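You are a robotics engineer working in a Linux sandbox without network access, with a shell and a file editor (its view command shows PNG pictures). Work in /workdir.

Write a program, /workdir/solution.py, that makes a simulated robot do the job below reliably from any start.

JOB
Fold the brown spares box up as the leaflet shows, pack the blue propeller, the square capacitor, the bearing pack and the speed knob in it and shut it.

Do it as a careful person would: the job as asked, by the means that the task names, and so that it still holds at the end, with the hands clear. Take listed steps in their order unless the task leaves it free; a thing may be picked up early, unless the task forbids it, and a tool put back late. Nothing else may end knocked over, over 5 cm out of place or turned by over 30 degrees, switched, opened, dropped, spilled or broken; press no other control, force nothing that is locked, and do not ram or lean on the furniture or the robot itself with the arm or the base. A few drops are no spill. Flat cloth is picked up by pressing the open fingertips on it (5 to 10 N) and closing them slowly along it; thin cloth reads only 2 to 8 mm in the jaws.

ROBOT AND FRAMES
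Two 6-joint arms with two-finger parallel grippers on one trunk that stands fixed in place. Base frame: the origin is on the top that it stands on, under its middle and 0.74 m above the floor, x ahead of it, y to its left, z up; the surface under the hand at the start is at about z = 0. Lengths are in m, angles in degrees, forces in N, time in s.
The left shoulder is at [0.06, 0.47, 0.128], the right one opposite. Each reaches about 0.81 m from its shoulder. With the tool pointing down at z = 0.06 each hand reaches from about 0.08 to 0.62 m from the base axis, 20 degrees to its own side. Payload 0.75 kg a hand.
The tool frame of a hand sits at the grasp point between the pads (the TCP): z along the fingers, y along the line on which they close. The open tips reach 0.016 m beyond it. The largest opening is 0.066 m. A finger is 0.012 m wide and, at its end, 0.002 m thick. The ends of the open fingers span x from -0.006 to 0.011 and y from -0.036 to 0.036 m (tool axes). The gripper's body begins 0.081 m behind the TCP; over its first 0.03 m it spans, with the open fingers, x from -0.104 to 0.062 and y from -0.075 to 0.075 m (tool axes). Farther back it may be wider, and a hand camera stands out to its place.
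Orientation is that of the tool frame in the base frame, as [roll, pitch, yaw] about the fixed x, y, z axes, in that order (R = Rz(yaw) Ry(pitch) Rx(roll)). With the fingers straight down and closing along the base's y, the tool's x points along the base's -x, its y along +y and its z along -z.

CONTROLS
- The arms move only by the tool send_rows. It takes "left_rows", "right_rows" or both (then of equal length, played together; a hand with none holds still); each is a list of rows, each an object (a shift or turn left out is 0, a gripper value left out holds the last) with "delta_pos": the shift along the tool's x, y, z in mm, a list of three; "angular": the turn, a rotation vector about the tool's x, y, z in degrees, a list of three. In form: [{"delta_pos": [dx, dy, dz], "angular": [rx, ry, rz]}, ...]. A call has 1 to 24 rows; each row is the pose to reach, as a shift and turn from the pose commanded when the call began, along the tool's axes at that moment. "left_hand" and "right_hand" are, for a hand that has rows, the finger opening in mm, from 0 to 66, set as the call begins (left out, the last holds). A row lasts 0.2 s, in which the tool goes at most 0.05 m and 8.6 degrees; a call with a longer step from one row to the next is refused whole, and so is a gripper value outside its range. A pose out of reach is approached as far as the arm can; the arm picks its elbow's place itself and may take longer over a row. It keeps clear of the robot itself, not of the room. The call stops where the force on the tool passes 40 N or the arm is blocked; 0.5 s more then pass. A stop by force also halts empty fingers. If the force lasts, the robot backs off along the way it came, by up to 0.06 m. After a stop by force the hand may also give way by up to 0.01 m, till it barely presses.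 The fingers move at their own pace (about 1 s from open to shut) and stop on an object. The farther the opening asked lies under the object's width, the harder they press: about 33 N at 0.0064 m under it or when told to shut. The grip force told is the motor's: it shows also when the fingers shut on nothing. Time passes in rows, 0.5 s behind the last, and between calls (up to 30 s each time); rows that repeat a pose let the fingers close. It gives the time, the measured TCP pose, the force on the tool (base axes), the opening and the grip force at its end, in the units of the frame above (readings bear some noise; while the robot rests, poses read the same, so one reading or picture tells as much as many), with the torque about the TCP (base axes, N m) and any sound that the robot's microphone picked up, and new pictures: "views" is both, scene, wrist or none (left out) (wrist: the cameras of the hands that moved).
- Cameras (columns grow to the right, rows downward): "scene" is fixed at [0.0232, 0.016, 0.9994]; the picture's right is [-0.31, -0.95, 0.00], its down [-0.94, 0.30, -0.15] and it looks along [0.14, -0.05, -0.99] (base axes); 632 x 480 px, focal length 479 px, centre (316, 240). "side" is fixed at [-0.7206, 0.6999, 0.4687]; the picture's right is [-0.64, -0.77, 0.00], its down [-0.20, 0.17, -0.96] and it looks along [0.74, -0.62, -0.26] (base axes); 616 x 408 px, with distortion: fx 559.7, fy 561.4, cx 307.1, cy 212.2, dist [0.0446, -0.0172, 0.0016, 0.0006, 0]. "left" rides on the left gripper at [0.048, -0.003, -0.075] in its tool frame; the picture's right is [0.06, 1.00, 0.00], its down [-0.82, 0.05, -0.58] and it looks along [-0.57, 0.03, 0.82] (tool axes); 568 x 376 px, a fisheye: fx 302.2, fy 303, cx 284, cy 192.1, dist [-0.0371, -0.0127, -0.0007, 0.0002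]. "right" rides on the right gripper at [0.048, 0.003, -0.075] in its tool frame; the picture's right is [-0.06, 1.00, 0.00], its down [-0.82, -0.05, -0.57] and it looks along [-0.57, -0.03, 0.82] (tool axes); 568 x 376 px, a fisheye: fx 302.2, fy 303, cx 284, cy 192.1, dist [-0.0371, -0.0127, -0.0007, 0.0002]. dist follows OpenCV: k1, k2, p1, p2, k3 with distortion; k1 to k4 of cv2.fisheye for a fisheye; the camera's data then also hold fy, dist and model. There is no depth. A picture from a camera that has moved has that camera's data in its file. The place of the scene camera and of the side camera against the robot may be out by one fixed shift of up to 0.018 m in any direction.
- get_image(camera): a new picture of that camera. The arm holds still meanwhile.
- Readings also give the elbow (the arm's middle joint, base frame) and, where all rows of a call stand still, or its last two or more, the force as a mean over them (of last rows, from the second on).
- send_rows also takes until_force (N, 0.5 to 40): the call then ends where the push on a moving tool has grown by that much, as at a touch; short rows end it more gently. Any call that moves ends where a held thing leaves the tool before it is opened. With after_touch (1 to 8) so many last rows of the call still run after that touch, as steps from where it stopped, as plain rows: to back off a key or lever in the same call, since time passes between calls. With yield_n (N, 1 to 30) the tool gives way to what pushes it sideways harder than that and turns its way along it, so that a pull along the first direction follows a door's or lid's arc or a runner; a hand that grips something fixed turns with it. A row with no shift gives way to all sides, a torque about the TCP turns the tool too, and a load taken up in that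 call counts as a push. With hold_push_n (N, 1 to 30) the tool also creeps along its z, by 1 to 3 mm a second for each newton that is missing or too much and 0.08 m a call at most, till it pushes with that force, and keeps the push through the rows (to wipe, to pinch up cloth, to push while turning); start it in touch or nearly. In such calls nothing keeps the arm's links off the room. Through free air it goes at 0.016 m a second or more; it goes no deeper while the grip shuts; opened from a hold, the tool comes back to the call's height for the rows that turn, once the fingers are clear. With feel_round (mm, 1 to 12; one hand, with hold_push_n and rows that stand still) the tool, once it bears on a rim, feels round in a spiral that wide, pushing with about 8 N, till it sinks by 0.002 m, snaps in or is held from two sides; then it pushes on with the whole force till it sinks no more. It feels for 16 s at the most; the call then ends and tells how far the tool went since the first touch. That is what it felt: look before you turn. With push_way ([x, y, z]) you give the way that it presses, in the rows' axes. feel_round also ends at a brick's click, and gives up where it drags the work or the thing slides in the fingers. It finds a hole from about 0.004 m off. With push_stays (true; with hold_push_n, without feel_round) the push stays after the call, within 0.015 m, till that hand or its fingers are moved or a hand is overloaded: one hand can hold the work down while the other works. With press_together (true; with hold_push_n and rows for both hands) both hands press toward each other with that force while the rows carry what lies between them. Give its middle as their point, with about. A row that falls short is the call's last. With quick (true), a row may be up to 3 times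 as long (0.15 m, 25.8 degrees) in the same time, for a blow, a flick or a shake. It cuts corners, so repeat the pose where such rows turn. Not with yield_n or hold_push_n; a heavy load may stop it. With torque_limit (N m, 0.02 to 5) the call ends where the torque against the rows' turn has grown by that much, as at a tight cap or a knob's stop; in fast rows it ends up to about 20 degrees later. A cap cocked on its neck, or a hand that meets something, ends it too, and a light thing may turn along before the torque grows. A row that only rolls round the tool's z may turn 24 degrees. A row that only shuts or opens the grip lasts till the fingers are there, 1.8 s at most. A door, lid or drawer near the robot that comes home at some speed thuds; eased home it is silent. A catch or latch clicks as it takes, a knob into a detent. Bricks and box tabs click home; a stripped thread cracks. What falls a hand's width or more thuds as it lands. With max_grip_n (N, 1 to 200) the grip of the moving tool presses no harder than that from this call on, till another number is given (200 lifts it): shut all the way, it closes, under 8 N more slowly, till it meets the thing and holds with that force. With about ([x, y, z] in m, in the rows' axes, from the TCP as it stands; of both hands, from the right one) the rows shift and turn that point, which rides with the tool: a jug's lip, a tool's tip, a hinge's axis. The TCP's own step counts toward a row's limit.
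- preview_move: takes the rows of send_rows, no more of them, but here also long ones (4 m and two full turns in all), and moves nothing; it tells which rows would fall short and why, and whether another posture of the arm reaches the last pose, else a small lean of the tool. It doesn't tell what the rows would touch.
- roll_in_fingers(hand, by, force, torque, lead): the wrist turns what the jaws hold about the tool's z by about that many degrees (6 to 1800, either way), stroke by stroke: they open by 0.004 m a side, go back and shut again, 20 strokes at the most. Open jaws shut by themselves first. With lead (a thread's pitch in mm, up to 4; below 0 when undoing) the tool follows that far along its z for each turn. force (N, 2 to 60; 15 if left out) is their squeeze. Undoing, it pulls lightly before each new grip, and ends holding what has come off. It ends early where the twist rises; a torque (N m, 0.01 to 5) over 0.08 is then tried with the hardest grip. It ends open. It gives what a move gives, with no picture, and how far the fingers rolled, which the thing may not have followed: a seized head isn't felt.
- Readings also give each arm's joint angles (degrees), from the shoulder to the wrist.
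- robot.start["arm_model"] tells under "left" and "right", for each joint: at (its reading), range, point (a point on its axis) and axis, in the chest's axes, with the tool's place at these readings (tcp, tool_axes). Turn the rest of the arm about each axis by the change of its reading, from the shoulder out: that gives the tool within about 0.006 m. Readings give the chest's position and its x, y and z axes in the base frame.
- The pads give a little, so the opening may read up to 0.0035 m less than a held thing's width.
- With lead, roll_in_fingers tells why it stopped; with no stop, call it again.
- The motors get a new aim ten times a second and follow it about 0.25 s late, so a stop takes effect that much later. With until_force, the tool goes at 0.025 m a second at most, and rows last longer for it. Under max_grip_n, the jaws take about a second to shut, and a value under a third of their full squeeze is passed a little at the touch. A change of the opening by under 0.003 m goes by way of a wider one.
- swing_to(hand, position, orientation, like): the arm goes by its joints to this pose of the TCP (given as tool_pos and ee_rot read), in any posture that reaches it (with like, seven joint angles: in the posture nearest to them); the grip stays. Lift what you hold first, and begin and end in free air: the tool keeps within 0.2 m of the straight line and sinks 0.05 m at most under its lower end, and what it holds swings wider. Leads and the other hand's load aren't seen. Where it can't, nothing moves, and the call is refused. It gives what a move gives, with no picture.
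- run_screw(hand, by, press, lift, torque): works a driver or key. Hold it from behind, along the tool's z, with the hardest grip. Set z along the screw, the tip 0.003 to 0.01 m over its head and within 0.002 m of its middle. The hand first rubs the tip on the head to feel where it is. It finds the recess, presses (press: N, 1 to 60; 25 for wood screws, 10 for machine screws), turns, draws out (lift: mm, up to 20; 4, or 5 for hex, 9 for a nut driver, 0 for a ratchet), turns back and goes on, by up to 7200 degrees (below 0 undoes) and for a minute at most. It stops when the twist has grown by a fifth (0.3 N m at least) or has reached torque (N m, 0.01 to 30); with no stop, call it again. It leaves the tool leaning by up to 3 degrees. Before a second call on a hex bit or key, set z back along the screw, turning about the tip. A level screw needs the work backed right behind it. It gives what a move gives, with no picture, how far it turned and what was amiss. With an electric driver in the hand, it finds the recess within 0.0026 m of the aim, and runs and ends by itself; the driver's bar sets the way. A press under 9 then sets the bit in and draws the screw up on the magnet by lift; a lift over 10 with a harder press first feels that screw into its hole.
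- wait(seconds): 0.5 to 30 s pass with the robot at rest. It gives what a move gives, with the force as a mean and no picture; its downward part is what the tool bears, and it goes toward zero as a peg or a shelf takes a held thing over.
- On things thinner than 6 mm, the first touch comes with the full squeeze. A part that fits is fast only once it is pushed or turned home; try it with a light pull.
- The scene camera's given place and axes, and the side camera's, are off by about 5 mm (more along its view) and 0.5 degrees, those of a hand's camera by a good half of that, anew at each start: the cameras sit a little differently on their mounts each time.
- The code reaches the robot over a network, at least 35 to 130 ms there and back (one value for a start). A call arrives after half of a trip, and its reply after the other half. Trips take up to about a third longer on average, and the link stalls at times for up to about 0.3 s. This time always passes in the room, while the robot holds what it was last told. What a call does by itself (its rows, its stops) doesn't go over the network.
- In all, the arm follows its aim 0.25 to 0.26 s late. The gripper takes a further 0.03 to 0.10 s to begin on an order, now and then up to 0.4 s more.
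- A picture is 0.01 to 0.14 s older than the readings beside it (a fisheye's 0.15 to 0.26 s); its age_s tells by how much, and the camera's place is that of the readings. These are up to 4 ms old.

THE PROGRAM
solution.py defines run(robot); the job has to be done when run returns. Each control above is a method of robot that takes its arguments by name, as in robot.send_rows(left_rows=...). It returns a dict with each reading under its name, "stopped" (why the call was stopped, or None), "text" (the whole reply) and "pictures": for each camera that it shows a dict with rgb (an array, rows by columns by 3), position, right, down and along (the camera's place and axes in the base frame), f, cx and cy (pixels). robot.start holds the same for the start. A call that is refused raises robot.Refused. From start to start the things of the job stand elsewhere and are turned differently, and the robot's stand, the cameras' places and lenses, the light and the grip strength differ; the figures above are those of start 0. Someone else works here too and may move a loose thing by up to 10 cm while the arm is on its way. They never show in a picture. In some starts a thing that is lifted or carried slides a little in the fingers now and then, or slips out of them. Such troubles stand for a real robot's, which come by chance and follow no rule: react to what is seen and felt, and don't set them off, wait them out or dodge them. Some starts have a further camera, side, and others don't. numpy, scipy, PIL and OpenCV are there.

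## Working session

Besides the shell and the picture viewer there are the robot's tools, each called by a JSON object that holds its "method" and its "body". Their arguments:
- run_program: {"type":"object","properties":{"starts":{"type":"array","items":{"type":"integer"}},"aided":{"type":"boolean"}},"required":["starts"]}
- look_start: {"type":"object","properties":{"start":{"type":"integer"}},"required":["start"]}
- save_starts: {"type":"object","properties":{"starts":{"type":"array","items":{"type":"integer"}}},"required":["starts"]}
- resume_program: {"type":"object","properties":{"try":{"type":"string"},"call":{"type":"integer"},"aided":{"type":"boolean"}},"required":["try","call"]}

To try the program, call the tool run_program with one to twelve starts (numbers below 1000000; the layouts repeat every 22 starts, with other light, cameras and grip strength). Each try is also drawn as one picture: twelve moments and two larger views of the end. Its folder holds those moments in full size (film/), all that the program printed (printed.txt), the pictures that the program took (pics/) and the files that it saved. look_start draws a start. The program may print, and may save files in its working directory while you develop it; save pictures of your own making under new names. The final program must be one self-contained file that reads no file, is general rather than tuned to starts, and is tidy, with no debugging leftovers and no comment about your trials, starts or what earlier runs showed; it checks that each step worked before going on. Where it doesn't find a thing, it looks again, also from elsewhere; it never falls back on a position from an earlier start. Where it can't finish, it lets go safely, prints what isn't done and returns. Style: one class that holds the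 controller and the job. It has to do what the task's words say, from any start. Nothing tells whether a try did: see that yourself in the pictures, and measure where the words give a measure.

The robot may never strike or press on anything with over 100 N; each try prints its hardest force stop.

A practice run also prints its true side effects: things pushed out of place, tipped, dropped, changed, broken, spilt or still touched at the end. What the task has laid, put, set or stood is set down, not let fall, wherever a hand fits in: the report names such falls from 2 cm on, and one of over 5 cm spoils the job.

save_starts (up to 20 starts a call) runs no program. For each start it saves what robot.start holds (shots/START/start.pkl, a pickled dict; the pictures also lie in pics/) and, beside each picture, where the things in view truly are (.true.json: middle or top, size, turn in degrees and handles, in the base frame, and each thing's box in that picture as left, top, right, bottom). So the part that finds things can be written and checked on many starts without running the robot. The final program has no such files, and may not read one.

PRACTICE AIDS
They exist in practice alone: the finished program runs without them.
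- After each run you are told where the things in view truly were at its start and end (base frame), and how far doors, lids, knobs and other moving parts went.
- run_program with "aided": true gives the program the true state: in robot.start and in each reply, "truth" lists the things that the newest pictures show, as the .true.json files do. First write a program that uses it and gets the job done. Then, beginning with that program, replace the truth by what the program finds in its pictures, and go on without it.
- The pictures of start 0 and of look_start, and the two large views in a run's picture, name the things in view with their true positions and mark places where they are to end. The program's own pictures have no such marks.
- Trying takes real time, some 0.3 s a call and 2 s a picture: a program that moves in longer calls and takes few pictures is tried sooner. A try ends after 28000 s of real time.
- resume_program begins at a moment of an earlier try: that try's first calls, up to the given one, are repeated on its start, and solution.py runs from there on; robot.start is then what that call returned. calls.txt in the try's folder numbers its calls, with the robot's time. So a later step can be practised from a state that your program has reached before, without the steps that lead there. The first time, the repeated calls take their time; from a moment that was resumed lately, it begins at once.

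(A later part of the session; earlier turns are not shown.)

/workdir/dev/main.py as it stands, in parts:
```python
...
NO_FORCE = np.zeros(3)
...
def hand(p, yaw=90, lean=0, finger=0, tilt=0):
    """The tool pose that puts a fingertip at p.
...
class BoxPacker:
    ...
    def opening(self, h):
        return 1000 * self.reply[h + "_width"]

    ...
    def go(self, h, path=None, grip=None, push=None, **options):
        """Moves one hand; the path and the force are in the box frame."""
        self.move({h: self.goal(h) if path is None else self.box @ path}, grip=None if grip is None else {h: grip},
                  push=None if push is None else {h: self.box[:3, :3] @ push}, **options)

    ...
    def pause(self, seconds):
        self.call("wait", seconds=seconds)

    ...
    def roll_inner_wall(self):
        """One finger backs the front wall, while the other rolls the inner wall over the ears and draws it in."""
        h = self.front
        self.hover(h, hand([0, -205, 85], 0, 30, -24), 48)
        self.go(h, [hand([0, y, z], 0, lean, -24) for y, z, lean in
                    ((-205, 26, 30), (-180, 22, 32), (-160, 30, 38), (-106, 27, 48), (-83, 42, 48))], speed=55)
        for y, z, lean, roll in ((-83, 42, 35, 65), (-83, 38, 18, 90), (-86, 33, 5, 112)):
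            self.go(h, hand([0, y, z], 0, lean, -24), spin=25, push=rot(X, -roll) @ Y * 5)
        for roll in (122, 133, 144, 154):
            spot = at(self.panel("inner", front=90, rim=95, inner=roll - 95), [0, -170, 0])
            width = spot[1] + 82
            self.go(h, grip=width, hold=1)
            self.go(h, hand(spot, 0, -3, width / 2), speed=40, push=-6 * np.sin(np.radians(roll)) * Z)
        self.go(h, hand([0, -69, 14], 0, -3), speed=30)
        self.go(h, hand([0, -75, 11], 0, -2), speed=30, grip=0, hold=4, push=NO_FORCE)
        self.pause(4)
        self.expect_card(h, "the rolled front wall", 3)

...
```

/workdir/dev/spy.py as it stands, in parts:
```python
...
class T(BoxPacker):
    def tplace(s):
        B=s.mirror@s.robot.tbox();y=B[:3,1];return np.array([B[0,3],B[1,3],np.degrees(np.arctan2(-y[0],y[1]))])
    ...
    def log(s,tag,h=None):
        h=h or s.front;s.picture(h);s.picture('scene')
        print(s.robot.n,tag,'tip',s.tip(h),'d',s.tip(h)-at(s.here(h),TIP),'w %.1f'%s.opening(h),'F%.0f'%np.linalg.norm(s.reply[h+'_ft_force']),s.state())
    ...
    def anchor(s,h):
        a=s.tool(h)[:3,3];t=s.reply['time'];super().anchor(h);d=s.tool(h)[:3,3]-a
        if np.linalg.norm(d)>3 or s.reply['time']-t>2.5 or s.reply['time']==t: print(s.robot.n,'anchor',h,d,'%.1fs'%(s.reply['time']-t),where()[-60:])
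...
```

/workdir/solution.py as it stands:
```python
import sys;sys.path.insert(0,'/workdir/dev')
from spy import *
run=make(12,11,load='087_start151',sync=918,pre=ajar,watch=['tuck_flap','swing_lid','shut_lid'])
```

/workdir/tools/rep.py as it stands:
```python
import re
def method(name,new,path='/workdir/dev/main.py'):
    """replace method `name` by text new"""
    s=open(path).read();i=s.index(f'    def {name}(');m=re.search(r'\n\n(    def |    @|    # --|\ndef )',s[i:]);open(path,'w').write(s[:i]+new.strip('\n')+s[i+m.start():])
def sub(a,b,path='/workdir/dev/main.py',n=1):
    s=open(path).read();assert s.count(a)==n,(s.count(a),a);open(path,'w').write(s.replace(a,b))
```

{"method": "resume_program", "body": {"try": "086_start151", "call": 918, "aided": true}}

```text
start 151: the program ran to its end; ended at 1565 s after 92 calls; force stops 0; side effects: none; picture: runs/095_start151/film.png
truly, at the start (base frame, m): brown spares box middle [0.171, -0.1, 0.002], turned 157.0 degrees; blue propeller middle [0.342, 0.261, 0.01], turned 103.0 degrees; brown spares box inside top [0.171, -0.101, 0.003], turned 157.0 degrees; square capacitor middle [0.369, 0.151, 0.009], turned -81.0 degrees; bearing pack middle [0.066, 0.211, 0.009], turned -20.0 degrees; speed knob middle [0.152, 0.255, 0.009], turned 121.0 degrees; brown spares box left front ear middle [0.315, -0.047, 0.002], turned to -0.0 degrees (shut 90.0, open 0.0); brown spares box wall top middle [0.224, 0.02, 0.002], turned to -0.0 degrees (shut 90.0, open 0.0); brown spares box inner wall middle [0.234, 0.045, 0.002], turned to 0.0 degrees (shut 90.0, open 0.0); brown spares box front wall middle [0.213, -0.005, 0.002], turned to -0.0 degrees (shut 90.0, open 0.0); leaflet middle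 [0.461, -0.124, 0.133], turned -97.0 degrees; brown spares box left side middle [0.273, -0.144, 0.002], turned to 0.0 degrees (shut 90.0, open 0.0); brown spares box right front ear middle [0.112, 0.041, 0.002], turned to -0.0 degrees (shut 90.0, open 0.0); brown spares box right side middle [0.07, -0.055, 0.002], turned to 0.0 degrees (shut 90.0, open 0.0); brown spares box left back ear middle [0.232, -0.238, 0.002], turned to 0.0 degrees (shut 90.0, open 0.0); brown spares box back wall middle [0.13, -0.194, 0.002], turned to -0.0 degrees (shut 90.0, open 0.0)
truly, at the end (base frame, m): brown spares box middle [0.186, 0.036, 0.002], turned 179.0 degrees; blue propeller middle [0.15, 0.032, 0.013], turned -125.0 degrees; brown spares box inside top [0.186, 0.034, 0.003], turned 179.0 degrees; square capacitor middle [0.24, 0.059, 0.012], turned 1.0 degrees; bearing pack middle [0.236, 0.008, 0.012], turned -3.0 degrees; brown spares box back wall middle [0.184, -0.044, 0.026], turned to 87.5 degrees (shut 90.0, open 0.0); brown spares box left back ear middle [0.244, -0.041, 0.026], turned to 89.4 degrees (shut 90.0, open 0.0); brown spares box lid middle [0.186, 0.029, 0.047], turned to 94.5 degrees (shut 90.0, open 0.0); brown spares box wall top middle [0.187, 0.112, 0.05], turned to 90.3 degrees (shut 90.0, open 0.0); brown spares box inner wall middle [0.187, 0.108, 0.026], turned to 88.9 degrees (shut 90.0, open 0.0); brown spares box lid flap middle [0.187, 0.103, 0.025], turned to 85.2 degrees (shut 90.0, open 0.0); brown spares box front wall middle [0.187, 0.115, 0.026], turned to 89.4 degrees (shut 90.0, open 0.0); brown spares box left lid wing middle [0.268, 0.03, 0.028], turned to 90.3 degrees (shut 90.0, open 0.0); brown spares box right lid wing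 middle [0.104, 0.033, 0.028], turned to 89.6 degrees (shut 90.0, open 0.0); brown spares box left side middle [0.272, 0.034, 0.026], turned to 89.7 degrees (shut 90.0, open 0.0); brown spares box right side middle [0.099, 0.037, 0.026], turned to 89.7 degrees (shut 90.0, open 0.0)
truly, parts that move: brown spares box left front ear turns from 90 (shut) to 0 (open) degrees: -0 at the start, -0 to -0 on the way, -0 at the end; brown spares box wall top turns from 90 (shut) to 0 (open) degrees: -0 at the start, -0 to 90.3 on the way, 90.3 at the end; brown spares box inner wall turns from 90 (shut) to 0 (open) degrees: 0 at the start, 0 to 88.9 on the way, 88.9 at the end; brown spares box front wall turns from 90 (shut) to 0 (open) degrees: -0 at the start, -0 to 89.4 on the way, 89.4 at the end; brown spares box left side turns from 90 (shut) to 0 (open) degrees: 0 at the start, 0 to 89.7 on the way, 89.7 at the end; brown spares box right front ear turns from 90 (shut) to 0 (open) degrees: -0 at the start, -0 to 89.6 on the way, 89.6 at the end; brown spares box right side turns from 90 (shut) to 0 (open) degrees: 0 at the start, 0 to 89.7 on the way, 89.7 at the end; brown spares box left back ear turns from 90 (shut) to 0 (open) degrees: 0 at the start, 0 to 93.2 on the way, 89.4 at the end
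```

```bash
cd /workdir && tools/o
```

```text
== 095_start151
{'left_ft_force': [0.9, -0.2, -3.9], 'left_width': 0.0093, 'right_ft_force': [-0.4, -4.8, 2.9], 'right_width': 0.0659}
920 sync tip [  -0.5 -101.9   83.1] d [0. 0. 0.] w 9.3 F4 err [0.2 0.1 1.2] fFE=90 WT=90 IW=93 FW=89 fS=89 nFE=90 nS=89 fBE=93 BW=91 fW=90 FL=76 LID=72 nW=90 nBE=94
922 sync tip [ 2.5 56.2 49.1] d [0. 0. 0.] w 65.9 F6 err [0.2 0.1 1.2] 
928 tuck_flap:1310 tip [   2.  -106.3   35.6] d [ 2.  -1.3  0.6] w 0.0 F2 err [0.6 0.4 1.1] 
931 tuck_flap:1311 tip [ 1.7 57.4 50.8] d [1.7 0.2 1. ] w 65.9 F5 err [0.4 1.  0.9] 
935 tuck_flap:1316 tip [ -1.2 -62.9  79.5] d [-1.2  0.2  0. ] w 0.0 F5 err [0.4 1.  1. ] IW=89 FL=102
938 tuck_flap:1317 tip [ -0.5 -67.5  57. ] d [-0.5  0.5  1. ] w 0.0 F1 err [0.3 2.1 0.8] FL=99 LID=82
941 tuck_flap:1318 tip [  -0.  -100.9   79.5] d [-0.  -0.9 -0.5] w 0.0 F4 err [0.3 2.4 0.8] FL=93
955 survey [96 98] back~87 lid~82 err [0.5 2.9 0.7] fBE=89 BW=86 nBE=89
960 survey [94 98] lid~83 err [1.  3.4 0.7] 
968 swing_lid:1304 tip [ -1.5 162.8  55.8] d [-1.5  0.7  0.3] w 65.9 F3 err [1.  3.4 0.7] 
971 swing_lid:1305 tip [-0.1 57.8 55.1] d [-0.1 -0.7  0.8] w 65.9 F5 err [1.1 3.3 0.8] 
974 tuck_flap:1310 tip [  -0.  -105.7   35.4] d [-0.  -0.7  0.4] w 0.0 F3 err [1.1 3.3 0.8] 
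977 tuck_flap:1311 tip [-0.7 58.4 46.5] d [-0.7  1.2 -3.3] w 65.9 F5 err [1.1 3.3 0.8] 
981 tuck_flap:1316 tip [ -1.4 -67.   58.8] d [-1.4  2.4  2.4] w 0.0 F4 err [1.1 1.3 0.8] 
984 tuck_flap:1317 tip [ -1.1 -67.6  55.9] d [-1.1  0.4 -0.1] w 0.0 F5 err [1.  2.4 0.8] FL=97
987 tuck_flap:1318 tip [   0.9 -100.2   79.6] d [ 0.9 -0.2 -0.4] w 0.0 F4 err [0.9 2.7 0.8] FL=91 LID=87
990 shut_lid:1341 tip [-1.  54.5 30.6] d [-1.  -0.4 -1. ] w 65.9 F4 err [1.  2.3 0.8] FL=85 LID=95
993 paused tip [-1.1 54.4 30.4] d [-1.1 -0.5 -1.3] w 65.9 F6 err [1.  2.3 0.8] 
999 paused tip [  0.9 230.3 272. ] d [0.9 0.3 2. ] w 65.9 F2 err [1.3 4.2 0.5] 
1005 survey [97 98] back~87 lid~92 err [0.9 3.1 0.7] 
1010 survey [97 98] lid~92 err [1.5 3.  0.7] 
12:03:55
```

```bash
cd /workdir && cp dev/main.py dev/main_v6.py; awk '{d=$2-p; p=$2; if($1>=392&&$1<=450) printf "%s:%.1f%s ", $1, d, substr($4,1,2)}' runs/086_start147/calls.txt; echo;  awk '{d=$2-p; p=$2; if($1>=452&&$1<=510) printf "%s:%.1f%s ", $1, d, substr($4,1,2)}' runs/086_start151/calls.txt; tools/m "6,5,load='087_start147',sync=411"
```

```text
392:1.2se 393:0.0ge 394:0.1ge 395:4.0se 396:0.7sw 397:4.4se 398:1.1se 399:1.4se 400:1.2se 401:1.1se 402:1.2se 403:0.9se 404:1.2se 405:1.6se 406:1.2se 407:1.7se 408:1.1se 409:0.8se 410:1.7se 411:4.5wa 412:1.6se 413:1.4se 414:1.1se 415:0.8sw 416:1.3se 417:1.4se 418:1.1se 419:0.8sw 420:1.1se 421:3.6se 422:0.7sw 423:1.2se 424:0.0ge 425:0.1ge 426:1.6se 427:0.7sw 428:1.9se 429:1.2se 430:3.7se 431:0.7sw 432:4.4se 433:1.2se 434:1.3se 435:1.2se 436:1.1se 437:1.2se 438:0.9se 439:1.2se 440:1.1se 441:1.2se 442:2.0se 443:1.2se 444:0.8se 445:1.7se 446:4.5wa 447:1.4se 448:1.4se 449:1.5se 450:1.4se 
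452:1.2se 453:0.0ge 454:0.1ge 455:4.1se 456:0.7sw 457:4.5se 458:1.2se 459:1.5se 460:1.2se 461:1.2se 462:1.2se 463:1.0se 464:1.2se 465:1.2se 466:1.1se 467:1.8se 468:1.2se 469:0.8se 470:1.8se 471:4.6wa 472:1.5se 473:1.4se 474:1.2se 475:0.8sw 476:1.4se 477:1.4se 478:1.2se 479:0.7sw 480:1.2se 481:3.6se 482:0.8sw 483:1.2se 484:0.1ge 485:0.0ge 486:1.3se 487:0.7sw 488:1.8se 489:1.2se 490:3.6se 491:0.8sw 492:4.4se 493:1.2se 494:1.4se 495:1.3se 496:1.2se 497:1.1se 498:1.9se 499:1.7se 500:1.7se 501:1.2se 502:1.7se 503:1.2se 504:1.0se 505:1.8se 506:4.5wa 507:1.4se 508:1.4se 509:1.4se 510:1.4se 
```

{"method": "resume_program", "body": {"try": "086_start147", "call": 411, "aided": true}}

```text
start 147: the program ran to its end; ended at 679 s after 4 calls; force stops 0; side effects: spares box is still touched; spares box front is still touched; spares box inner is still touched; picture: runs/096_start147/film.png
truly, at the start (base frame, m): brown spares box middle [0.169, 0.018, 0.002], turned 166.0 degrees; blue propeller middle [0.237, 0.228, 0.01], turned -94.0 degrees; brown spares box inside top [0.169, 0.016, 0.003], turned 166.0 degrees; square capacitor middle [0.368, 0.314, 0.009], turned -68.0 degrees; bearing pack middle [0.109, 0.307, 0.009], turned 100.0 degrees; speed knob middle [0.403, 0.221, 0.009], turned 118.0 degrees; brown spares box left side middle [0.277, -0.008, 0.002], turned to 0.0 degrees (shut 90.0, open 0.0); brown spares box left front ear middle [0.301, 0.094, 0.002], turned to -0.0 degrees (shut 90.0, open 0.0); brown spares box left back ear middle [0.252, -0.108, 0.002], turned to 0.0 degrees (shut 90.0, open 0.0); brown spares box front wall middle [0.193, 0.118, 0.002], turned to -0.0 degrees (shut 90.0, open 0.0); brown spares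 box back wall middle [0.145, -0.082, 0.002], turned to -0.0 degrees (shut 90.0, open 0.0); brown spares box wall top middle [0.2, 0.145, 0.002], turned to -0.0 degrees (shut 90.0, open 0.0); brown spares box inner wall middle [0.206, 0.171, 0.002], turned to -0.0 degrees (shut 90.0, open 0.0); leaflet middle [0.467, -0.189, 0.133], turned -97.0 degrees; brown spares box left lid wing middle [0.219, -0.204, 0.002], turned to 0.0 degrees (shut 90.0, open 0.0); brown spares box right side middle [0.062, 0.044, 0.002], turned to 0.0 degrees (shut 90.0, open 0.0)
truly, at the end (base frame, m): brown spares box middle [0.187, 0.035, 0.001], turned 175.0 degrees; blue propeller middle [0.236, 0.325, 0.01], turned -94.0 degrees; brown spares box inside top [0.187, 0.034, 0.003], turned 175.0 degrees; square capacitor middle [0.368, 0.314, 0.009], turned -68.0 degrees; bearing pack middle [0.109, 0.307, 0.009], turned 100.0 degrees; speed knob middle [0.403, 0.221, 0.009], turned 118.0 degrees; brown spares box inner wall middle [0.193, 0.103, 0.028], turned to 90.2 degrees (shut 90.0, open 0.0); brown spares box front wall middle [0.194, 0.115, 0.026], turned to 88.8 degrees (shut 90.0, open 0.0); brown spares box wall top middle [0.194, 0.112, 0.05], turned to 78.1 degrees (shut 90.0, open 0.0); brown spares box back wall middle [0.178, -0.067, 0.002], turned to 0.2 degrees (shut 90.0, open 0.0); brown spares box left front ear middle [0.252, 0.106, 0.026], turned to 89.5 degrees (shut 90.0, open 0.0); brown spares box right front ear middle [0.136, 0.116, 0.026], turned to 89.5 degrees (shut 90.0, open 0.0); brown spares box left back ear middle [0.266, -0.075, 0.025], turned to -0.7 degrees (shut 90.0, open 0.0); brown spares box right back ear middle [0.091, -0.059, 0.025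], turned to -0.8 degrees (shut 90.0, open 0.0); brown spares box left side middle [0.274, 0.028, 0.026], turned to 88.4 degrees (shut 90.0, open 0.0); brown spares box right side middle [0.101, 0.043, 0.026], turned to 88.4 degrees (shut 90.0, open 0.0)
truly, parts that move: brown spares box left side turns from 90 (shut) to 0 (open) degrees: 0 at the start, 0 to 139.7 on the way, 88.4 at the end; brown spares box left front ear turns from 90 (shut) to 0 (open) degrees: -0 at the start, -10.7 to 158.7 on the way, 89.5 at the end; brown spares box left back ear turns from 90 (shut) to 0 (open) degrees: 0 at the start, -10.6 to 0.1 on the way, -0.7 at the end; brown spares box front wall turns from 90 (shut) to 0 (open) degrees: -0 at the start, -0.1 to 90.7 on the way, 88.8 at the end; brown spares box back wall turns from 90 (shut) to 0 (open) degrees: -0 at the start, -0.5 to 0.3 on the way, 0.2 at the end; brown spares box wall top turns from 90 (shut) to 0 (open) degrees: -0 at the start, -0.2 to 98.9 on the way, 78.1 at the end; brown spares box inner wall turns from 90 (shut) to 0 (open) degrees: -0 at the start, -0 to 90.2 on the way, 90.2 at the end; brown spares box left lid wing turns from 90 (shut) to 0 (open) degrees: 0 at the start, 0 to 0.1 on the way, 0.1 at the end
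```

```bash
cd /workdir && tools/o; grep -h "card? the rolled" runs/*/out.txt | awk '{print $NF}' | sort -n | tr '\n' ' '
```

```text
== 096_start147
{'left_ft_force': [1.8, -2.7, -0.5], 'left_width': 0.0168, 'right_ft_force': [1.2, 0.1, 21.5], 'right_width': 0.0}
413 sync tip [  1.5 -71.3  15.3] d [0. 0. 0.] w 16.8 F3 err [ 1.8 -0.9  0.1] fS=88 fFE=90 FW=89 WT=78 IW=90 nS=88 nFE=90
415 sync tip [-0.7 54.5  3.7] d [0. 0. 0.] w 0.0 F22 err [ 1.8 -0.9  0.1] 
12:12:24
0.0 2.0 2.1 3.0 3.0 8.1 8.1 8.1 8.1 8.1 8.2 8.2 8.3 8.3 8.3 8.3 8.3 8.3 8.3 8.3 8.3 8.3 8.3 8.3 8.3 8.3 8.3 8.3 8.3 8.4 8.4 8.4 8.4 8.4 8.5 8.5 8.6 24.8 27.3 
```

```bash
cd /workdir && cat >> dev/spy.py <<'E'
def rock(s):
    h=s.front;s.place=s.tplace()+[1.8,-.5,.2];s.anchor(h);s.log('anch')
    for _ in range(3):
        if s.opening(h)<12: break
        s.go(h,hand([0,-73,14],0,10),speed=30,hold=2);s.log('rock')
        s.go(h,hand([0,-75,11],0,-2),speed=30,grip=0,hold=4);s.log('shut')
E
tools/m "6,5,load='087_start147',sync=411,pre=rock"
```

```text
(no output)
```

{"method": "resume_program", "body": {"try": "086_start147", "call": 411, "aided": true}}

```text
start 147: the program ran to its end; ended at 685 s after 13 calls; force stops 0; side effects: spares box is still touched; spares box front is still touched; spares box inner is still touched; picture: runs/097_start147/film.png
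truly, at the start (base frame, m): brown spares box middle [0.169, 0.018, 0.002], turned 166.0 degrees; blue propeller middle [0.237, 0.228, 0.01], turned -94.0 degrees; brown spares box inside top [0.169, 0.016, 0.003], turned 166.0 degrees; square capacitor middle [0.368, 0.314, 0.009], turned -68.0 degrees; bearing pack middle [0.109, 0.307, 0.009], turned 100.0 degrees; speed knob middle [0.403, 0.221, 0.009], turned 118.0 degrees; brown spares box left side middle [0.277, -0.008, 0.002], turned to 0.0 degrees (shut 90.0, open 0.0); brown spares box left front ear middle [0.301, 0.094, 0.002], turned to -0.0 degrees (shut 90.0, open 0.0); brown spares box left back ear middle [0.252, -0.108, 0.002], turned to 0.0 degrees (shut 90.0, open 0.0); brown spares box front wall middle [0.193, 0.118, 0.002], turned to -0.0 degrees (shut 90.0, open 0.0); brown spares box back wall middle [0.145, -0.082, 0.002], turned to -0.0 degrees (shut 90.0, open 0.0); brown spares box wall top middle [0.2, 0.145, 0.002], turned to -0.0 degrees (shut 90.0, open 0.0); brown spares box inner wall middle [0.206, 0.171, 0.002], turned to -0.0 degrees (shut 90.0, open 0.0); leaflet middle [0.467, -0.189, 0.133], turned -97.0 degrees; brown spares box left lid wing middle [0.219, -0.204, 0.002], turned to 0.0 degrees (shut 90.0, open 0.0); brown spares box right side middle [0.062, 0.044, 0.002], turned to 0.0 degrees (shut 90.0, open 0.0)
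truly, at the end (base frame, m): brown spares box middle [0.187, 0.035, 0.001], turned 175.0 degrees; blue propeller middle [0.236, 0.325, 0.01], turned -94.0 degrees; brown spares box inside top [0.187, 0.034, 0.003], turned 175.0 degrees; square capacitor middle [0.368, 0.314, 0.009], turned -68.0 degrees; bearing pack middle [0.109, 0.307, 0.009], turned 100.0 degrees; speed knob middle [0.403, 0.221, 0.009], turned 118.0 degrees; brown spares box inner wall middle [0.194, 0.108, 0.027], turned to 98.9 degrees (shut 90.0, open 0.0); brown spares box front wall middle [0.194, 0.114, 0.026], turned to 90.5 degrees (shut 90.0, open 0.0); brown spares box wall top middle [0.194, 0.11, 0.05], turned to 81.6 degrees (shut 90.0, open 0.0); brown spares box back wall middle [0.178, -0.067, 0.002], turned to 0.2 degrees (shut 90.0, open 0.0); brown spares box right front ear middle [0.136, 0.116, 0.026], turned to 90.0 degrees (shut 90.0, open 0.0); brown spares box left back ear middle [0.265, -0.074, 0.025], turned to -0.7 degrees (shut 90.0, open 0.0); brown spares box right back ear middle [0.091, -0.059, 0.025], turned to -0.8 degrees (shut 90.0, open 0.0); brown spares box left side middle [0.274, 0.028, 0.026], turned to 88.9 degrees (shut 90.0, open 0.0); brown spares box right side middle [0.101, 0.043, 0.026], turned to 88.9 degrees (shut 90.0, open 0.0); brown spares box lid middle [0.17, -0.165, 0.002], turned to -0.2 degrees (shut 90.0, open 0.0)
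truly, parts that move: brown spares box left side turns from 90 (shut) to 0 (open) degrees: 0 at the start, 0 to 88.9 on the way, 88.9 at the end; brown spares box left front ear turns from 90 (shut) to 0 (open) degrees: -0 at the start, -0 to -0 on the way, -0 at the end; brown spares box left back ear turns from 90 (shut) to 0 (open) degrees: 0 at the start, -0.7 to 0 on the way, -0.7 at the end; brown spares box front wall turns from 90 (shut) to 0 (open) degrees: -0 at the start, -0 to 90.6 on the way, 90.5 at the end; brown spares box back wall turns from 90 (shut) to 0 (open) degrees: -0 at the start, -0 to 0.2 on the way, 0.2 at the end; brown spares box wall top turns from 90 (shut) to 0 (open) degrees: -0 at the start, -0 to 81.6 on the way, 81.6 at the end; brown spares box inner wall turns from 90 (shut) to 0 (open) degrees: -0 at the start, -0 to 108.2 on the way, 98.9 at the end; brown spares box left lid wing turns from 90 (shut) to 0 (open) degrees: 0 at the start, 0 to 0 on the way, 0 at the end
```

```bash
cd /workdir && tools/o
```

```text
== 097_start147
{'left_ft_force': [1.8, -2.7, -0.5], 'left_width': 0.0168, 'right_ft_force': [1.2, 0.1, 21.5], 'right_width': 0.0}
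413 sync tip [  1.5 -71.3  15.3] d [0. 0. 0.] w 16.8 F3 err [ 1.9 -0.9  0.1] fS=88 FW=89 WT=78 IW=89 nS=88 nFE=90
415 sync tip [-0.7 54.5  3.7] d [0. 0. 0.] w 0.0 F22 err [ 1.9 -0.9  0.1] 
418 anch tip [  1.6 -72.6  15.5] d [ 0.2 -0.9  0.2] w 13.9 F3 err [ 1.8 -0.6  0.2] WT=70 IW=101
421 rock tip [  1.5 -74.2  15.2] d [ 1.5 -1.2  1.2] w 10.5 F7 err [ 1.7 -0.6  0.2] IW=108
   TEXT 422 ['heard: click, click'] 
424 shut tip [  1.4 -75.6  14.3] d [ 1.4 -0.6  3.3] w 8.3 F10 err [ 1.8 -0.4  0.2] WT=82 IW=99
12:13:26
```

```bash
cd /workdir && cat > /tmp/e.py <<'E'
from rep import *
sub('''        self.go(h, hand([0, -75, 11], 0, -2), speed=30, grip=0, hold=4, push=NO_FORCE)
        self.pause(4)
''','''        for _ in range(3):
            self.go(h, hand([0, -75, 11], 0, -2), speed=30, grip=0, hold=4, push=NO_FORCE)
            self.pause(4)
            if self.opening(h) < 12:
                break
            self.go(h, hand([0, -73, 14], 0, 10), speed=30, hold=2)
''')
sub('''        """One finger backs the front wall, while the other rolls the inner wall over the ears and draws it in."""
''','''        """One finger backs the front wall, while the other rolls the inner wall over the ears and draws it in.

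        If the inner wall's edge sticks on the floor, the wrist rocks to lift it.
        """
''')
E
tools/py /tmp/e.py; python3 tools/dry2.py 6 13 0 2 2>&1 | tail -12; cp dev/main.py dev/main_v6.py; cp dev/main.py solution.py; python3 -m pyflakes solution.py 2>&1 | head
```

```text
# 0 views 1 t 962 pics 34
    table/shoulder=-47 finish_front_wall:1133/crease_rim:1069/hover:905/travel:417
    table/shoulder=-47 finish_front_wall:1133/crease_rim:1070
    table/shoulder=-54 finish_front_wall:1133/crease_rim:1071
    table/shoulder=-54 finish_front_wall:1133/crease_rim:1072
    table/shoulder=-1 shut_lid:1342/swing_lid:1307
# 2 views 1 t 960 pics 34
    table/shoulder=-47 finish_front_wall:1133/crease_rim:1069/hover:905/travel:417
    table/shoulder=-47 finish_front_wall:1133/crease_rim:1070
    table/shoulder=-54 finish_front_wall:1133/crease_rim:1071
    table/shoulder=-54 finish_front_wall:1133/crease_rim:1072
    table/shoulder=-1 shut_lid:1342/swing_lid:1307
python3.13: No module named pyflakes
```

{"method": "run_program", "body": {"starts": [154,155,156,157,158,159,160,161,162,163,164,165]}}

```text
start 154: the program ran to its end; ended at 1463 s after 912 calls; force stops 0; side effects: none; picture: runs/098_start154/film.png
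truly, at the start (base frame, m): brown spares box middle [0.204, -0.107, 0.002], turned 149.0 degrees; blue propeller middle [0.322, 0.23, 0.01], turned -120.0 degrees; brown spares box inside top [0.203, -0.108, 0.003], turned 149.0 degrees; square capacitor middle [0.122, 0.152, 0.009], turned -96.0 degrees; bearing pack middle [0.186, 0.192, 0.009], turned 98.0 degrees; speed knob middle [0.267, 0.121, 0.009], turned -122.0 degrees; brown spares box wall top middle [0.271, 0.005, 0.002], turned to -0.0 degrees (shut 90.0, open 0.0); brown spares box inner wall middle [0.285, 0.028, 0.002], turned to 0.0 degrees (shut 90.0, open 0.0); brown spares box front wall middle [0.257, -0.018, 0.002], turned to -0.0 degrees (shut 90.0, open 0.0); brown spares box left front ear middle [0.352, -0.073, 0.002], turned to -0.0 degrees (shut 90.0, open 0.0); brown spares box right front ear middle [0.163, 0.04, 0.002], turned to -0.0 degrees (shut 90.0, open 0.0); brown spares box left side middle [0.299, -0.164, 0.002], turned to 0.0 degrees (shut 90.0, open 0.0); brown spares box right side middle [0.109, -0.05, 0.002], turned to 0.0 degrees (shut 90.0, open 0.0); leaflet middle [0.497, -0.153, 0.133], turned -86.0 degrees; marker pen middle [0.53, 0.4, 0.009], turned -78.0 degrees; brown spares box back wall middle [0.151, -0.195, 0.002], turned to -0.0 degrees (shut 90.0, open 0.0)
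truly, at the end (base frame, m): brown spares box middle [0.187, 0.034, 0.002], turned 179.0 degrees; blue propeller middle [0.157, 0.027, 0.013], turned -1.0 degrees; brown spares box inside top [0.187, 0.032, 0.003], turned 179.0 degrees; square capacitor middle [0.242, 0.057, 0.012], turned -1.0 degrees; bearing pack middle [0.237, 0.007, 0.012], turned 177.0 degrees; speed knob middle [0.19, 0.078, 0.012], turned -123.0 degrees; marker pen middle [0.53, 0.4, 0.009], turned -78.0 degrees; brown spares box wall top middle [0.189, 0.11, 0.05], turned to 90.7 degrees (shut 90.0, open 0.0); leaflet middle [0.497, -0.153, 0.133], turned -86.0 degrees; brown spares box left front ear middle [0.246, 0.109, 0.026], turned to 89.6 degrees (shut 90.0, open 0.0); brown spares box front wall middle [0.189, 0.113, 0.026], turned to 89.4 degrees (shut 90.0, open 0.0); brown spares box inner wall middle [0.189, 0.106, 0.026], turned to 88.5 degrees (shut 90.0, open 0.0); brown spares box lid flap middle [0.188, 0.102, 0.023], turned to 84.7 degrees (shut 90.0, open 0.0); brown spares box right front ear middle [0.131, 0.111, 0.026], turned to 89.6 degrees (shut 90.0, open 0.0); desk calendar middle [0.61, 0.26, 0.065], turned -98.0 degrees; brown spares box left back ear middle [0.244, -0.043, 0.026], turned to 89.4 degrees (shut 90.0, open 0.0)
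truly, parts that move: brown spares box wall top turns from 90 (shut) to 0 (open) degrees: -0 at the start, -0.2 to 98.9 on the way, 90.7 at the end; brown spares box inner wall turns from 90 (shut) to 0 (open) degrees: 0 at the start, 0 to 109.5 on the way, 88.5 at the end; brown spares box front wall turns from 90 (shut) to 0 (open) degrees: -0 at the start, -0.1 to 90.7 on the way, 89.4 at the end; brown spares box left front ear turns from 90 (shut) to 0 (open) degrees: -0 at the start, -9.8 to 158.4 on the way, 89.6 at the end; brown spares box right front ear turns from 90 (shut) to 0 (open) degrees: -0 at the start, -10.5 to 159.2 on the way, 89.6 at the end; brown spares box left side turns from 90 (shut) to 0 (open) degrees: 0 at the start, 0 to 139.3 on the way, 89.7 at the end; brown spares box right side turns from 90 (shut) to 0 (open) degrees: 0 at the start, 0 to 139.6 on the way, 89.7 at the end; brown spares box back wall turns from 90 (shut) to 0 (open) degrees: -0 at the start, -0.8 to 90.7 on the way, 87.5 at the end
Trying again, because the blue propeller is not between the fingers.

start 155: the program ran to its end; ended at 1572 s after 964 calls; force stops 0; side effects: none; picture: runs/098_start155/film.png
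truly, at the start (base frame, m): brown spares box middle [0.144, -0.188, 0.002], turned 152.0 degrees; blue propeller middle [0.243, 0.142, 0.01], turned -120.0 degrees; brown spares box inside top [0.143, -0.189, 0.003], turned 152.0 degrees; square capacitor middle [0.121, 0.18, 0.009], turned 133.0 degrees; bearing pack middle [0.348, 0.28, 0.009], turned -13.0 degrees; speed knob middle [0.238, 0.242, 0.009], turned 93.0 degrees; brown spares box inner wall middle [0.218, -0.048, 0.002], turned to 0.0 degrees (shut 90.0, open 0.0); brown spares box wall top middle [0.205, -0.072, 0.002], turned to -0.0 degrees (shut 90.0, open 0.0); brown spares box left front ear middle [0.291, -0.146, 0.002], turned to -0.0 degrees (shut 90.0, open 0.0); brown spares box front wall middle [0.192, -0.096, 0.002], turned to -0.0 degrees (shut 90.0, open 0.0); leaflet middle [0.502, -0.131, 0.133], turned -76.0 degrees; desk calendar middle [0.61, 0.21, 0.065], turned -98.0 degrees; marker pen middle [0.53, 0.35, 0.009], turned -78.0 degrees; brown spares box right front ear middle [0.095, -0.043, 0.002], turned to -0.0 degrees (shut 90.0, open 0.0); brown spares box left side middle [0.242, -0.239, 0.002], turned to 0.0 degrees (shut 90.0, open 0.0); brown spares box right side middle [0.046, -0.136, 0.002], turned to 0.0 degrees (shut 90.0, open 0.0)
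truly, at the end (base frame, m): brown spares box middle [0.191, 0.031, 0.002], turned 179.0 degrees; blue propeller middle [0.163, 0.028, 0.013], turned -2.0 degrees; brown spares box inside top [0.191, 0.03, 0.003], turned 179.0 degrees; square capacitor middle [0.247, 0.054, 0.012], turned 179.0 degrees; bearing pack middle [0.241, 0.005, 0.012], turned 177.0 degrees; speed knob middle [0.194, 0.076, 0.012], turned 93.0 degrees; marker pen middle [0.53, 0.35, 0.009], turned -78.0 degrees; brown spares box wall top middle [0.193, 0.107, 0.05], turned to 90.7 degrees (shut 90.0, open 0.0); brown spares box left front ear middle [0.25, 0.106, 0.026], turned to 89.6 degrees (shut 90.0, open 0.0); brown spares box front wall middle [0.193, 0.111, 0.026], turned to 89.4 degrees (shut 90.0, open 0.0); brown spares box inner wall middle [0.193, 0.103, 0.026], turned to 88.5 degrees (shut 90.0, open 0.0); brown spares box lid flap middle [0.193, 0.099, 0.024], turned to 84.8 degrees (shut 90.0, open 0.0); leaflet middle [0.502, -0.131, 0.133], turned -76.0 degrees; desk calendar middle [0.61, 0.21, 0.065], turned -98.0 degrees; brown spares box left back ear middle [0.249, -0.046, 0.026], turned to 89.4 degrees (shut 90.0, open 0.0); brown spares box back wall middle [0.189, -0.049, 0.026], turned to 87.5 degrees (shut 90.0, open 0.0)
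truly, parts that move: brown spares box inner wall turns from 90 (shut) to 0 (open) degrees: 0 at the start, 0 to 109 on the way, 88.5 at the end; brown spares box wall top turns from 90 (shut) to 0 (open) degrees: -0 at the start, -0.2 to 98.5 on the way, 90.7 at the end; brown spares box left front ear turns from 90 (shut) to 0 (open) degrees: -0 at the start, -9 to 158.7 on the way, 89.6 at the end; brown spares box front wall turns from 90 (shut) to 0 (open) degrees: -0 at the start, -0.1 to 90.6 on the way, 89.4 at the end; brown spares box right front ear turns from 90 (shut) to 0 (open) degrees: -0 at the start, -12.3 to 158.7 on the way, 89.6 at the end; brown spares box left side turns from 90 (shut) to 0 (open) degrees: 0 at the start, 0 to 138.9 on the way, 89.7 at the end; brown spares box right side turns from 90 (shut) to 0 (open) degrees: 0 at the start, 0 to 140.4 on the way, 89.7 at the end; brown spares box left back ear turns from 90 (shut) to 0 (open) degrees: 0 at the start, -9 to 157.8 on the way, 89.4 at the end
Trying again, because the square capacitor has moved.
Trying again, because the ear has slipped out.

start 156: the program ran to its end; ended at 1422 s after 859 calls; force stops 0; side effects: none; picture: runs/098_start156/film.png
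truly, at the start (base frame, m): brown spares box middle [0.233, -0.007, 0.002], turned -15.0 degrees; blue propeller middle [0.119, -0.202, 0.011], turned 91.0 degrees; brown spares box inside top [0.233, -0.006, 0.003], turned -15.0 degrees; square capacitor middle [0.235, -0.353, 0.009], turned -11.0 degrees; bearing pack middle [0.166, -0.294, 0.009], turned 126.0 degrees; speed knob middle [0.278, -0.294, 0.009], turned 113.0 degrees; brown spares box right side middle [0.34, -0.035, 0.002], turned to 0.0 degrees (shut 90.0, open 0.0); brown spares box back wall middle [0.259, 0.093, 0.002], turned to -0.0 degrees (shut 90.0, open 0.0); brown spares box right back ear middle [0.365, 0.064, 0.002], turned to 0.0 degrees (shut 90.0, open 0.0); brown spares box front wall middle [0.206, -0.107, 0.002], turned to -0.0 degrees (shut 90.0, open 0.0); brown spares box right front ear middle [0.313, -0.137, 0.002], turned to -0.0 degrees (shut 90.0, open 0.0); brown spares box wall top middle [0.2, -0.134, 0.002], turned to -0.0 degrees (shut 90.0, open 0.0); brown spares box left side middle [0.125, 0.021, 0.002], turned to 0.0 degrees (shut 90.0, open 0.0); brown spares box inner wall middle [0.193, -0.16, 0.002], turned to -0.0 degrees (shut 90.0, open 0.0); brown spares box left back ear middle [0.152, 0.12, 0.002], turned to 0.0 degrees (shut 90.0, open 0.0); brown spares box left front ear middle [0.099, -0.081, 0.002], turned to -0.0 degrees (shut 90.0, open 0.0)
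truly, at the end (base frame, m): brown spares box middle [0.184, -0.033, 0.002], turned 3.0 degrees; blue propeller middle [0.154, -0.033, 0.013], turned -2.0 degrees; brown spares box inside top [0.184, -0.031, 0.003], turned 3.0 degrees; square capacitor middle [0.232, -0.053, 0.012], turned -177.0 degrees; bearing pack middle [0.229, -0.004, 0.012], turned 3.0 degrees; speed knob middle [0.185, -0.077, 0.012], turned 113.0 degrees; brown spares box wall top middle [0.188, -0.109, 0.05], turned to 90.6 degrees (shut 90.0, open 0.0); brown spares box right front ear middle [0.245, -0.105, 0.026], turned to 89.6 degrees (shut 90.0, open 0.0); brown spares box front wall middle [0.188, -0.112, 0.026], turned to 89.4 degrees (shut 90.0, open 0.0); brown spares box inner wall middle [0.188, -0.105, 0.026], turned to 88.5 degrees (shut 90.0, open 0.0); brown spares box lid flap middle [0.187, -0.1, 0.024], turned to 85.2 degrees (shut 90.0, open 0.0); brown spares box left front ear middle [0.131, -0.112, 0.026], turned to 89.6 degrees (shut 90.0, open 0.0); brown spares box right back ear middle [0.239, 0.045, 0.026], turned to 92.5 degrees (shut 90.0, open 0.0); brown spares box back wall middle [0.179, 0.047, 0.026], turned to 87.9 degrees (shut 90.0, open 0.0)
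truly, parts that move: brown spares box right side turns from 90 (shut) to 0 (open) degrees: 0 at the start, 0 to 139.8 on the way, 89.8 at the end; brown spares box back wall turns from 90 (shut) to 0 (open) degrees: -0 at the start, -0.6 to 90.7 on the way, 87.9 at the end; brown spares box right back ear turns from 90 (shut) to 0 (open) degrees: 0 at the start, -10.9 to 156.9 on the way, 92.5 at the end; brown spares box front wall turns from 90 (shut) to 0 (open) degrees: -0 at the start, -0.1 to 90.6 on the way, 89.4 at the end; brown spares box right front ear turns from 90 (shut) to 0 (open) degrees: -0 at the start, -11 to 158.6 on the way, 89.6 at the end; brown spares box wall top turns from 90 (shut) to 0 (open) degrees: -0 at the start, -0.4 to 98.7 on the way, 90.6 at the end; brown spares box left side turns from 90 (shut) to 0 (open) degrees: 0 at the start, 0 to 140.4 on the way, 89.8 at the end; brown spares box inner wall turns from 90 (shut) to 0 (open) degrees: -0 at the start, -0 to 108.7 on the way, 88.5 at the end

start 157: the program ran to its end; ended at 1490 s after 916 calls; force stops 0; side effects: none; picture: runs/098_start157/film.png
truly, at the start (base frame, m): brown spares box middle [0.156, 0.167, 0.002], turned 20.0 degrees; blue propeller middle [0.192, -0.207, 0.01], turned 17.0 degrees; brown spares box inside top [0.155, 0.168, 0.003], turned 20.0 degrees; square capacitor middle [0.078, -0.034, 0.009], turned -108.0 degrees; bearing pack middle [0.017, -0.24, 0.009], turned -179.0 degrees; speed knob middle [0.151, -0.309, 0.009], turned -156.0 degrees; brown spares box right front ear middle [0.295, 0.106, 0.002], turned to -0.0 degrees (shut 90.0, open 0.0); brown spares box inner wall middle [0.209, 0.018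, 0.002], turned to 0.0 degrees (shut 90.0, open 0.0); brown spares box wall top middle [0.2, 0.044, 0.002], turned to -0.0 degrees (shut 90.0, open 0.0); brown spares box front wall middle [0.191, 0.07, 0.002], turned to -0.0 degrees (shut 90.0, open 0.0); brown spares box right side middle [0.26, 0.204, 0.002], turned to 0.0 degrees (shut 90.0, open 0.0); brown spares box left front ear middle [0.087, 0.03, 0.002], turned to -0.0 degrees (shut 90.0, open 0.0); brown spares box right back ear middle [0.225, 0.301, 0.002], turned to 0.0 degrees (shut 90.0, open 0.0); brown spares box left side middle [0.052, 0.129, 0.002], turned to 0.0 degrees (shut 90.0, open 0.0); brown spares box back wall middle [0.121, 0.264, 0.002], turned to -0.0 degrees (shut 90.0, open 0.0); brown spares box left back ear middle [0.017, 0.226, 0.002], turned to 0.0 degrees (shut 90.0, open 0.0)
truly, at the end (base frame, m): brown spares box middle [0.182, -0.034, 0.002], turned 1.0 degrees; blue propeller middle [0.154, -0.032, 0.013], turned -6.0 degrees; brown spares box inside top [0.182, -0.032, 0.003], turned 1.0 degrees; square capacitor middle [0.237, -0.056, 0.012], turned -180.0 degrees; bearing pack middle [0.233, -0.007, 0.012], turned 179.0 degrees; speed knob middle [0.184, -0.077, 0.012], turned -155.0 degrees; brown spares box wall top middle [0.183, -0.11, 0.05], turned to 90.7 degrees (shut 90.0, open 0.0); brown spares box right front ear middle [0.24, -0.109, 0.026], turned to 89.6 degrees (shut 90.0, open 0.0); brown spares box front wall middle [0.183, -0.113, 0.026], turned to 89.4 degrees (shut 90.0, open 0.0); brown spares box inner wall middle [0.183, -0.106, 0.026], turned to 88.4 degrees (shut 90.0, open 0.0); brown spares box lid flap middle [0.183, -0.101, 0.024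], turned to 84.8 degrees (shut 90.0, open 0.0); brown spares box left front ear middle [0.126, -0.11, 0.026], turned to 89.6 degrees (shut 90.0, open 0.0); brown spares box right back ear middle [0.241, 0.043, 0.026], turned to 89.8 degrees (shut 90.0, open 0.0); brown spares box back wall middle [0.181, 0.046, 0.026], turned to 87.5 degrees (shut 90.0, open 0.0)
truly, parts that move: brown spares box right front ear turns from 90 (shut) to 0 (open) degrees: -0 at the start, -11.5 to 158.5 on the way, 89.6 at the end; brown spares box inner wall turns from 90 (shut) to 0 (open) degrees: 0 at the start, 0 to 110.8 on the way, 88.4 at the end; brown spares box wall top turns from 90 (shut) to 0 (open) degrees: -0 at the start, -0.2 to 98.8 on the way, 90.7 at the end; brown spares box front wall turns from 90 (shut) to 0 (open) degrees: -0 at the start, -0.1 to 90.6 on the way, 89.4 at the end; brown spares box right side turns from 90 (shut) to 0 (open) degrees: 0 at the start, 0 to 140 on the way, 89.7 at the end; brown spares box left front ear turns from 90 (shut) to 0 (open) degrees: -0 at the start, -12.4 to 158.4 on the way, 89.6 at the end; brown spares box right back ear turns from 90 (shut) to 0 (open) degrees: 0 at the start, -11.4 to 157.2 on the way, 89.8 at the end; brown spares box left side turns from 90 (shut) to 0 (open) degrees: 0 at the start, 0 to 140.5 on the way, 89.7 at the end
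Trying again, because the ear has slipped out.

start 158: the program ran to its end; ended at 1517 s after 960 calls; force stops 1, the hardest at 46 N; side effects: none; picture: runs/098_start158/film.png
truly, at the start (base frame, m): brown spares box middle [0.256, 0.128, 0.002], turned 38.0 degrees; blue propeller middle [0.111, -0.234, 0.01], turned 8.0 degrees; brown spares box inside top [0.255, 0.129, 0.003], turned 38.0 degrees; square capacitor middle [0.247, -0.099, 0.009], turned -112.0 degrees; bearing pack middle [0.084, -0.088, 0.009], turned 168.0 degrees; speed knob middle [0.332, -0.132, 0.009], turned -15.0 degrees; brown spares box front wall middle [0.32, 0.047, 0.002], turned to -0.0 degrees (shut 90.0, open 0.0); brown spares box wall top middle [0.337, 0.025, 0.002], turned to -0.0 degrees (shut 90.0, open 0.0); brown spares box right front ear middle [0.408, 0.114, 0.002], turned to -0.0 degrees (shut 90.0, open 0.0); brown spares box inner wall middle [0.354, 0.004, 0.002], turned to 0.0 degrees (shut 90.0, open 0.0); brown spares box right side middle [0.343, 0.197, 0.002], turned to 0.0 degrees (shut 90.0, open 0.0); brown spares box left front ear middle [0.235, -0.023, 0.002], turned to -0.0 degrees (shut 90.0, open 0.0); brown spares box left side middle [0.169, 0.059, 0.002], turned to 0.0 degrees (shut 90.0, open 0.0); brown spares box back wall middle [0.192, 0.209, 0.002], turned to -0.0 degrees (shut 90.0, open 0.0); brown spares box right back ear middle [0.279, 0.277, 0.002], turned to 0.0 degrees (shut 90.0, open 0.0); brown spares box left back ear middle [0.106, 0.14, 0.002], turned to 0.0 degrees (shut 90.0, open 0.0)
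truly, at the end (base frame, m): brown spares box middle [0.184, -0.031, 0.002], turned 2.0 degrees; blue propeller middle [0.157, -0.031, 0.013], turned -5.0 degrees; brown spares box inside top [0.184, -0.029, 0.003], turned 2.0 degrees; square capacitor middle [0.239, -0.053, 0.012], turned -178.0 degrees; bearing pack middle [0.232, -0.005, 0.012], turned 1.0 degrees; speed knob middle [0.186, -0.074, 0.012], turned -14.0 degrees; brown spares box wall top middle [0.186, -0.107, 0.05], turned to 90.3 degrees (shut 90.0, open 0.0); brown spares box right front ear middle [0.244, -0.105, 0.026], turned to 89.6 degrees (shut 90.0, open 0.0); brown spares box front wall middle [0.186, -0.11, 0.026], turned to 89.4 degrees (shut 90.0, open 0.0); brown spares box inner wall middle [0.186, -0.103, 0.026], turned to 88.8 degrees (shut 90.0, open 0.0); brown spares box lid flap middle [0.186, -0.099, 0.023], turned to 85.1 degrees (shut 90.0, open 0.0); brown spares box left front ear middle [0.129, -0.109, 0.026], turned to 89.6 degrees (shut 90.0, open 0.0); brown spares box right back ear middle [0.241, 0.045, 0.026], turned to 92.6 degrees (shut 90.0, open 0.0); brown spares box back wall middle [0.182, 0.049, 0.026], turned to 87.9 degrees (shut 90.0, open 0.0)
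truly, parts that move: brown spares box front wall turns from 90 (shut) to 0 (open) degrees: -0 at the start, -0.1 to 90.7 on the way, 89.4 at the end; brown spares box wall top turns from 90 (shut) to 0 (open) degrees: -0 at the start, -0.3 to 98.9 on the way, 90.3 at the end; brown spares box right front ear turns from 90 (shut) to 0 (open) degrees: -0 at the start, -9 to 158.9 on the way, 89.6 at the end; brown spares box inner wall turns from 90 (shut) to 0 (open) degrees: 0 at the start, 0 to 110.9 on the way, 88.8 at the end; brown spares box right side turns from 90 (shut) to 0 (open) degrees: 0 at the start, 0 to 138.9 on the way, 89.8 at the end; brown spares box left front ear turns from 90 (shut) to 0 (open) degrees: -0 at the start, -10.9 to 158.9 on the way, 89.6 at the end; brown spares box left side turns from 90 (shut) to 0 (open) degrees: 0 at the start, 0 to 139.8 on the way, 89.8 at the end; brown spares box back wall turns from 90 (shut) to 0 (open) degrees: -0 at the start, -0.4 to 90.7 on the way, 87.9 at the end
Trying again, because the ear has slipped out.
Trying again, because stopped in row 1 (right hand): the force on the tool passed its limit at 46 N (the readings are from after the stop); the commanded pose is now the measured one.

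start 159: the program ran to its end; ended at 1690 s after 987 calls; force stops 0; side effects: none; picture: runs/098_start159/film.png
truly, at the start (base frame, m): brown spares box middle [0.185, -0.074, 0.002], turned -148.0 degrees; blue propeller middle [0.326, 0.124, 0.01], turned 69.0 degrees; brown spares box inside top [0.186, -0.076, 0.003], turned -148.0 degrees; square capacitor middle [0.152, 0.194, 0.009], turned -120.0 degrees; bearing pack middle [0.28, 0.234, 0.009], turned 135.0 degrees; speed knob middle [0.289, 0.325, 0.009], turned 11.0 degrees; brown spares box left side middle [0.279, -0.016, 0.002], turned to 0.0 degrees (shut 90.0, open 0.0); brown spares box left front ear middle [0.224, 0.073, 0.002], turned to -0.0 degrees (shut 90.0, open 0.0); brown spares box left back ear middle [0.333, -0.104, 0.002], turned to 0.0 degrees (shut 90.0, open 0.0); brown spares box front wall middle [0.131, 0.014, 0.002], turned to -0.0 degrees (shut 90.0, open 0.0); brown spares box back wall middle [0.239, -0.162, 0.002], turned to -0.0 degrees (shut 90.0, open 0.0); brown spares box wall top middle [0.117, 0.037, 0.002], turned to -0.0 degrees (shut 90.0, open 0.0); brown spares box inner wall middle [0.103, 0.06, 0.002], turned to 0.0 degrees (shut 90.0, open 0.0); brown spares box left lid wing middle [0.378, -0.196, 0.002], turned to 0.0 degrees (shut 90.0, open 0.0); leaflet middle [0.528, -0.148, 0.133], turned -90.0 degrees; marker pen middle [0.53, 0.4, 0.009], turned -78.0 degrees
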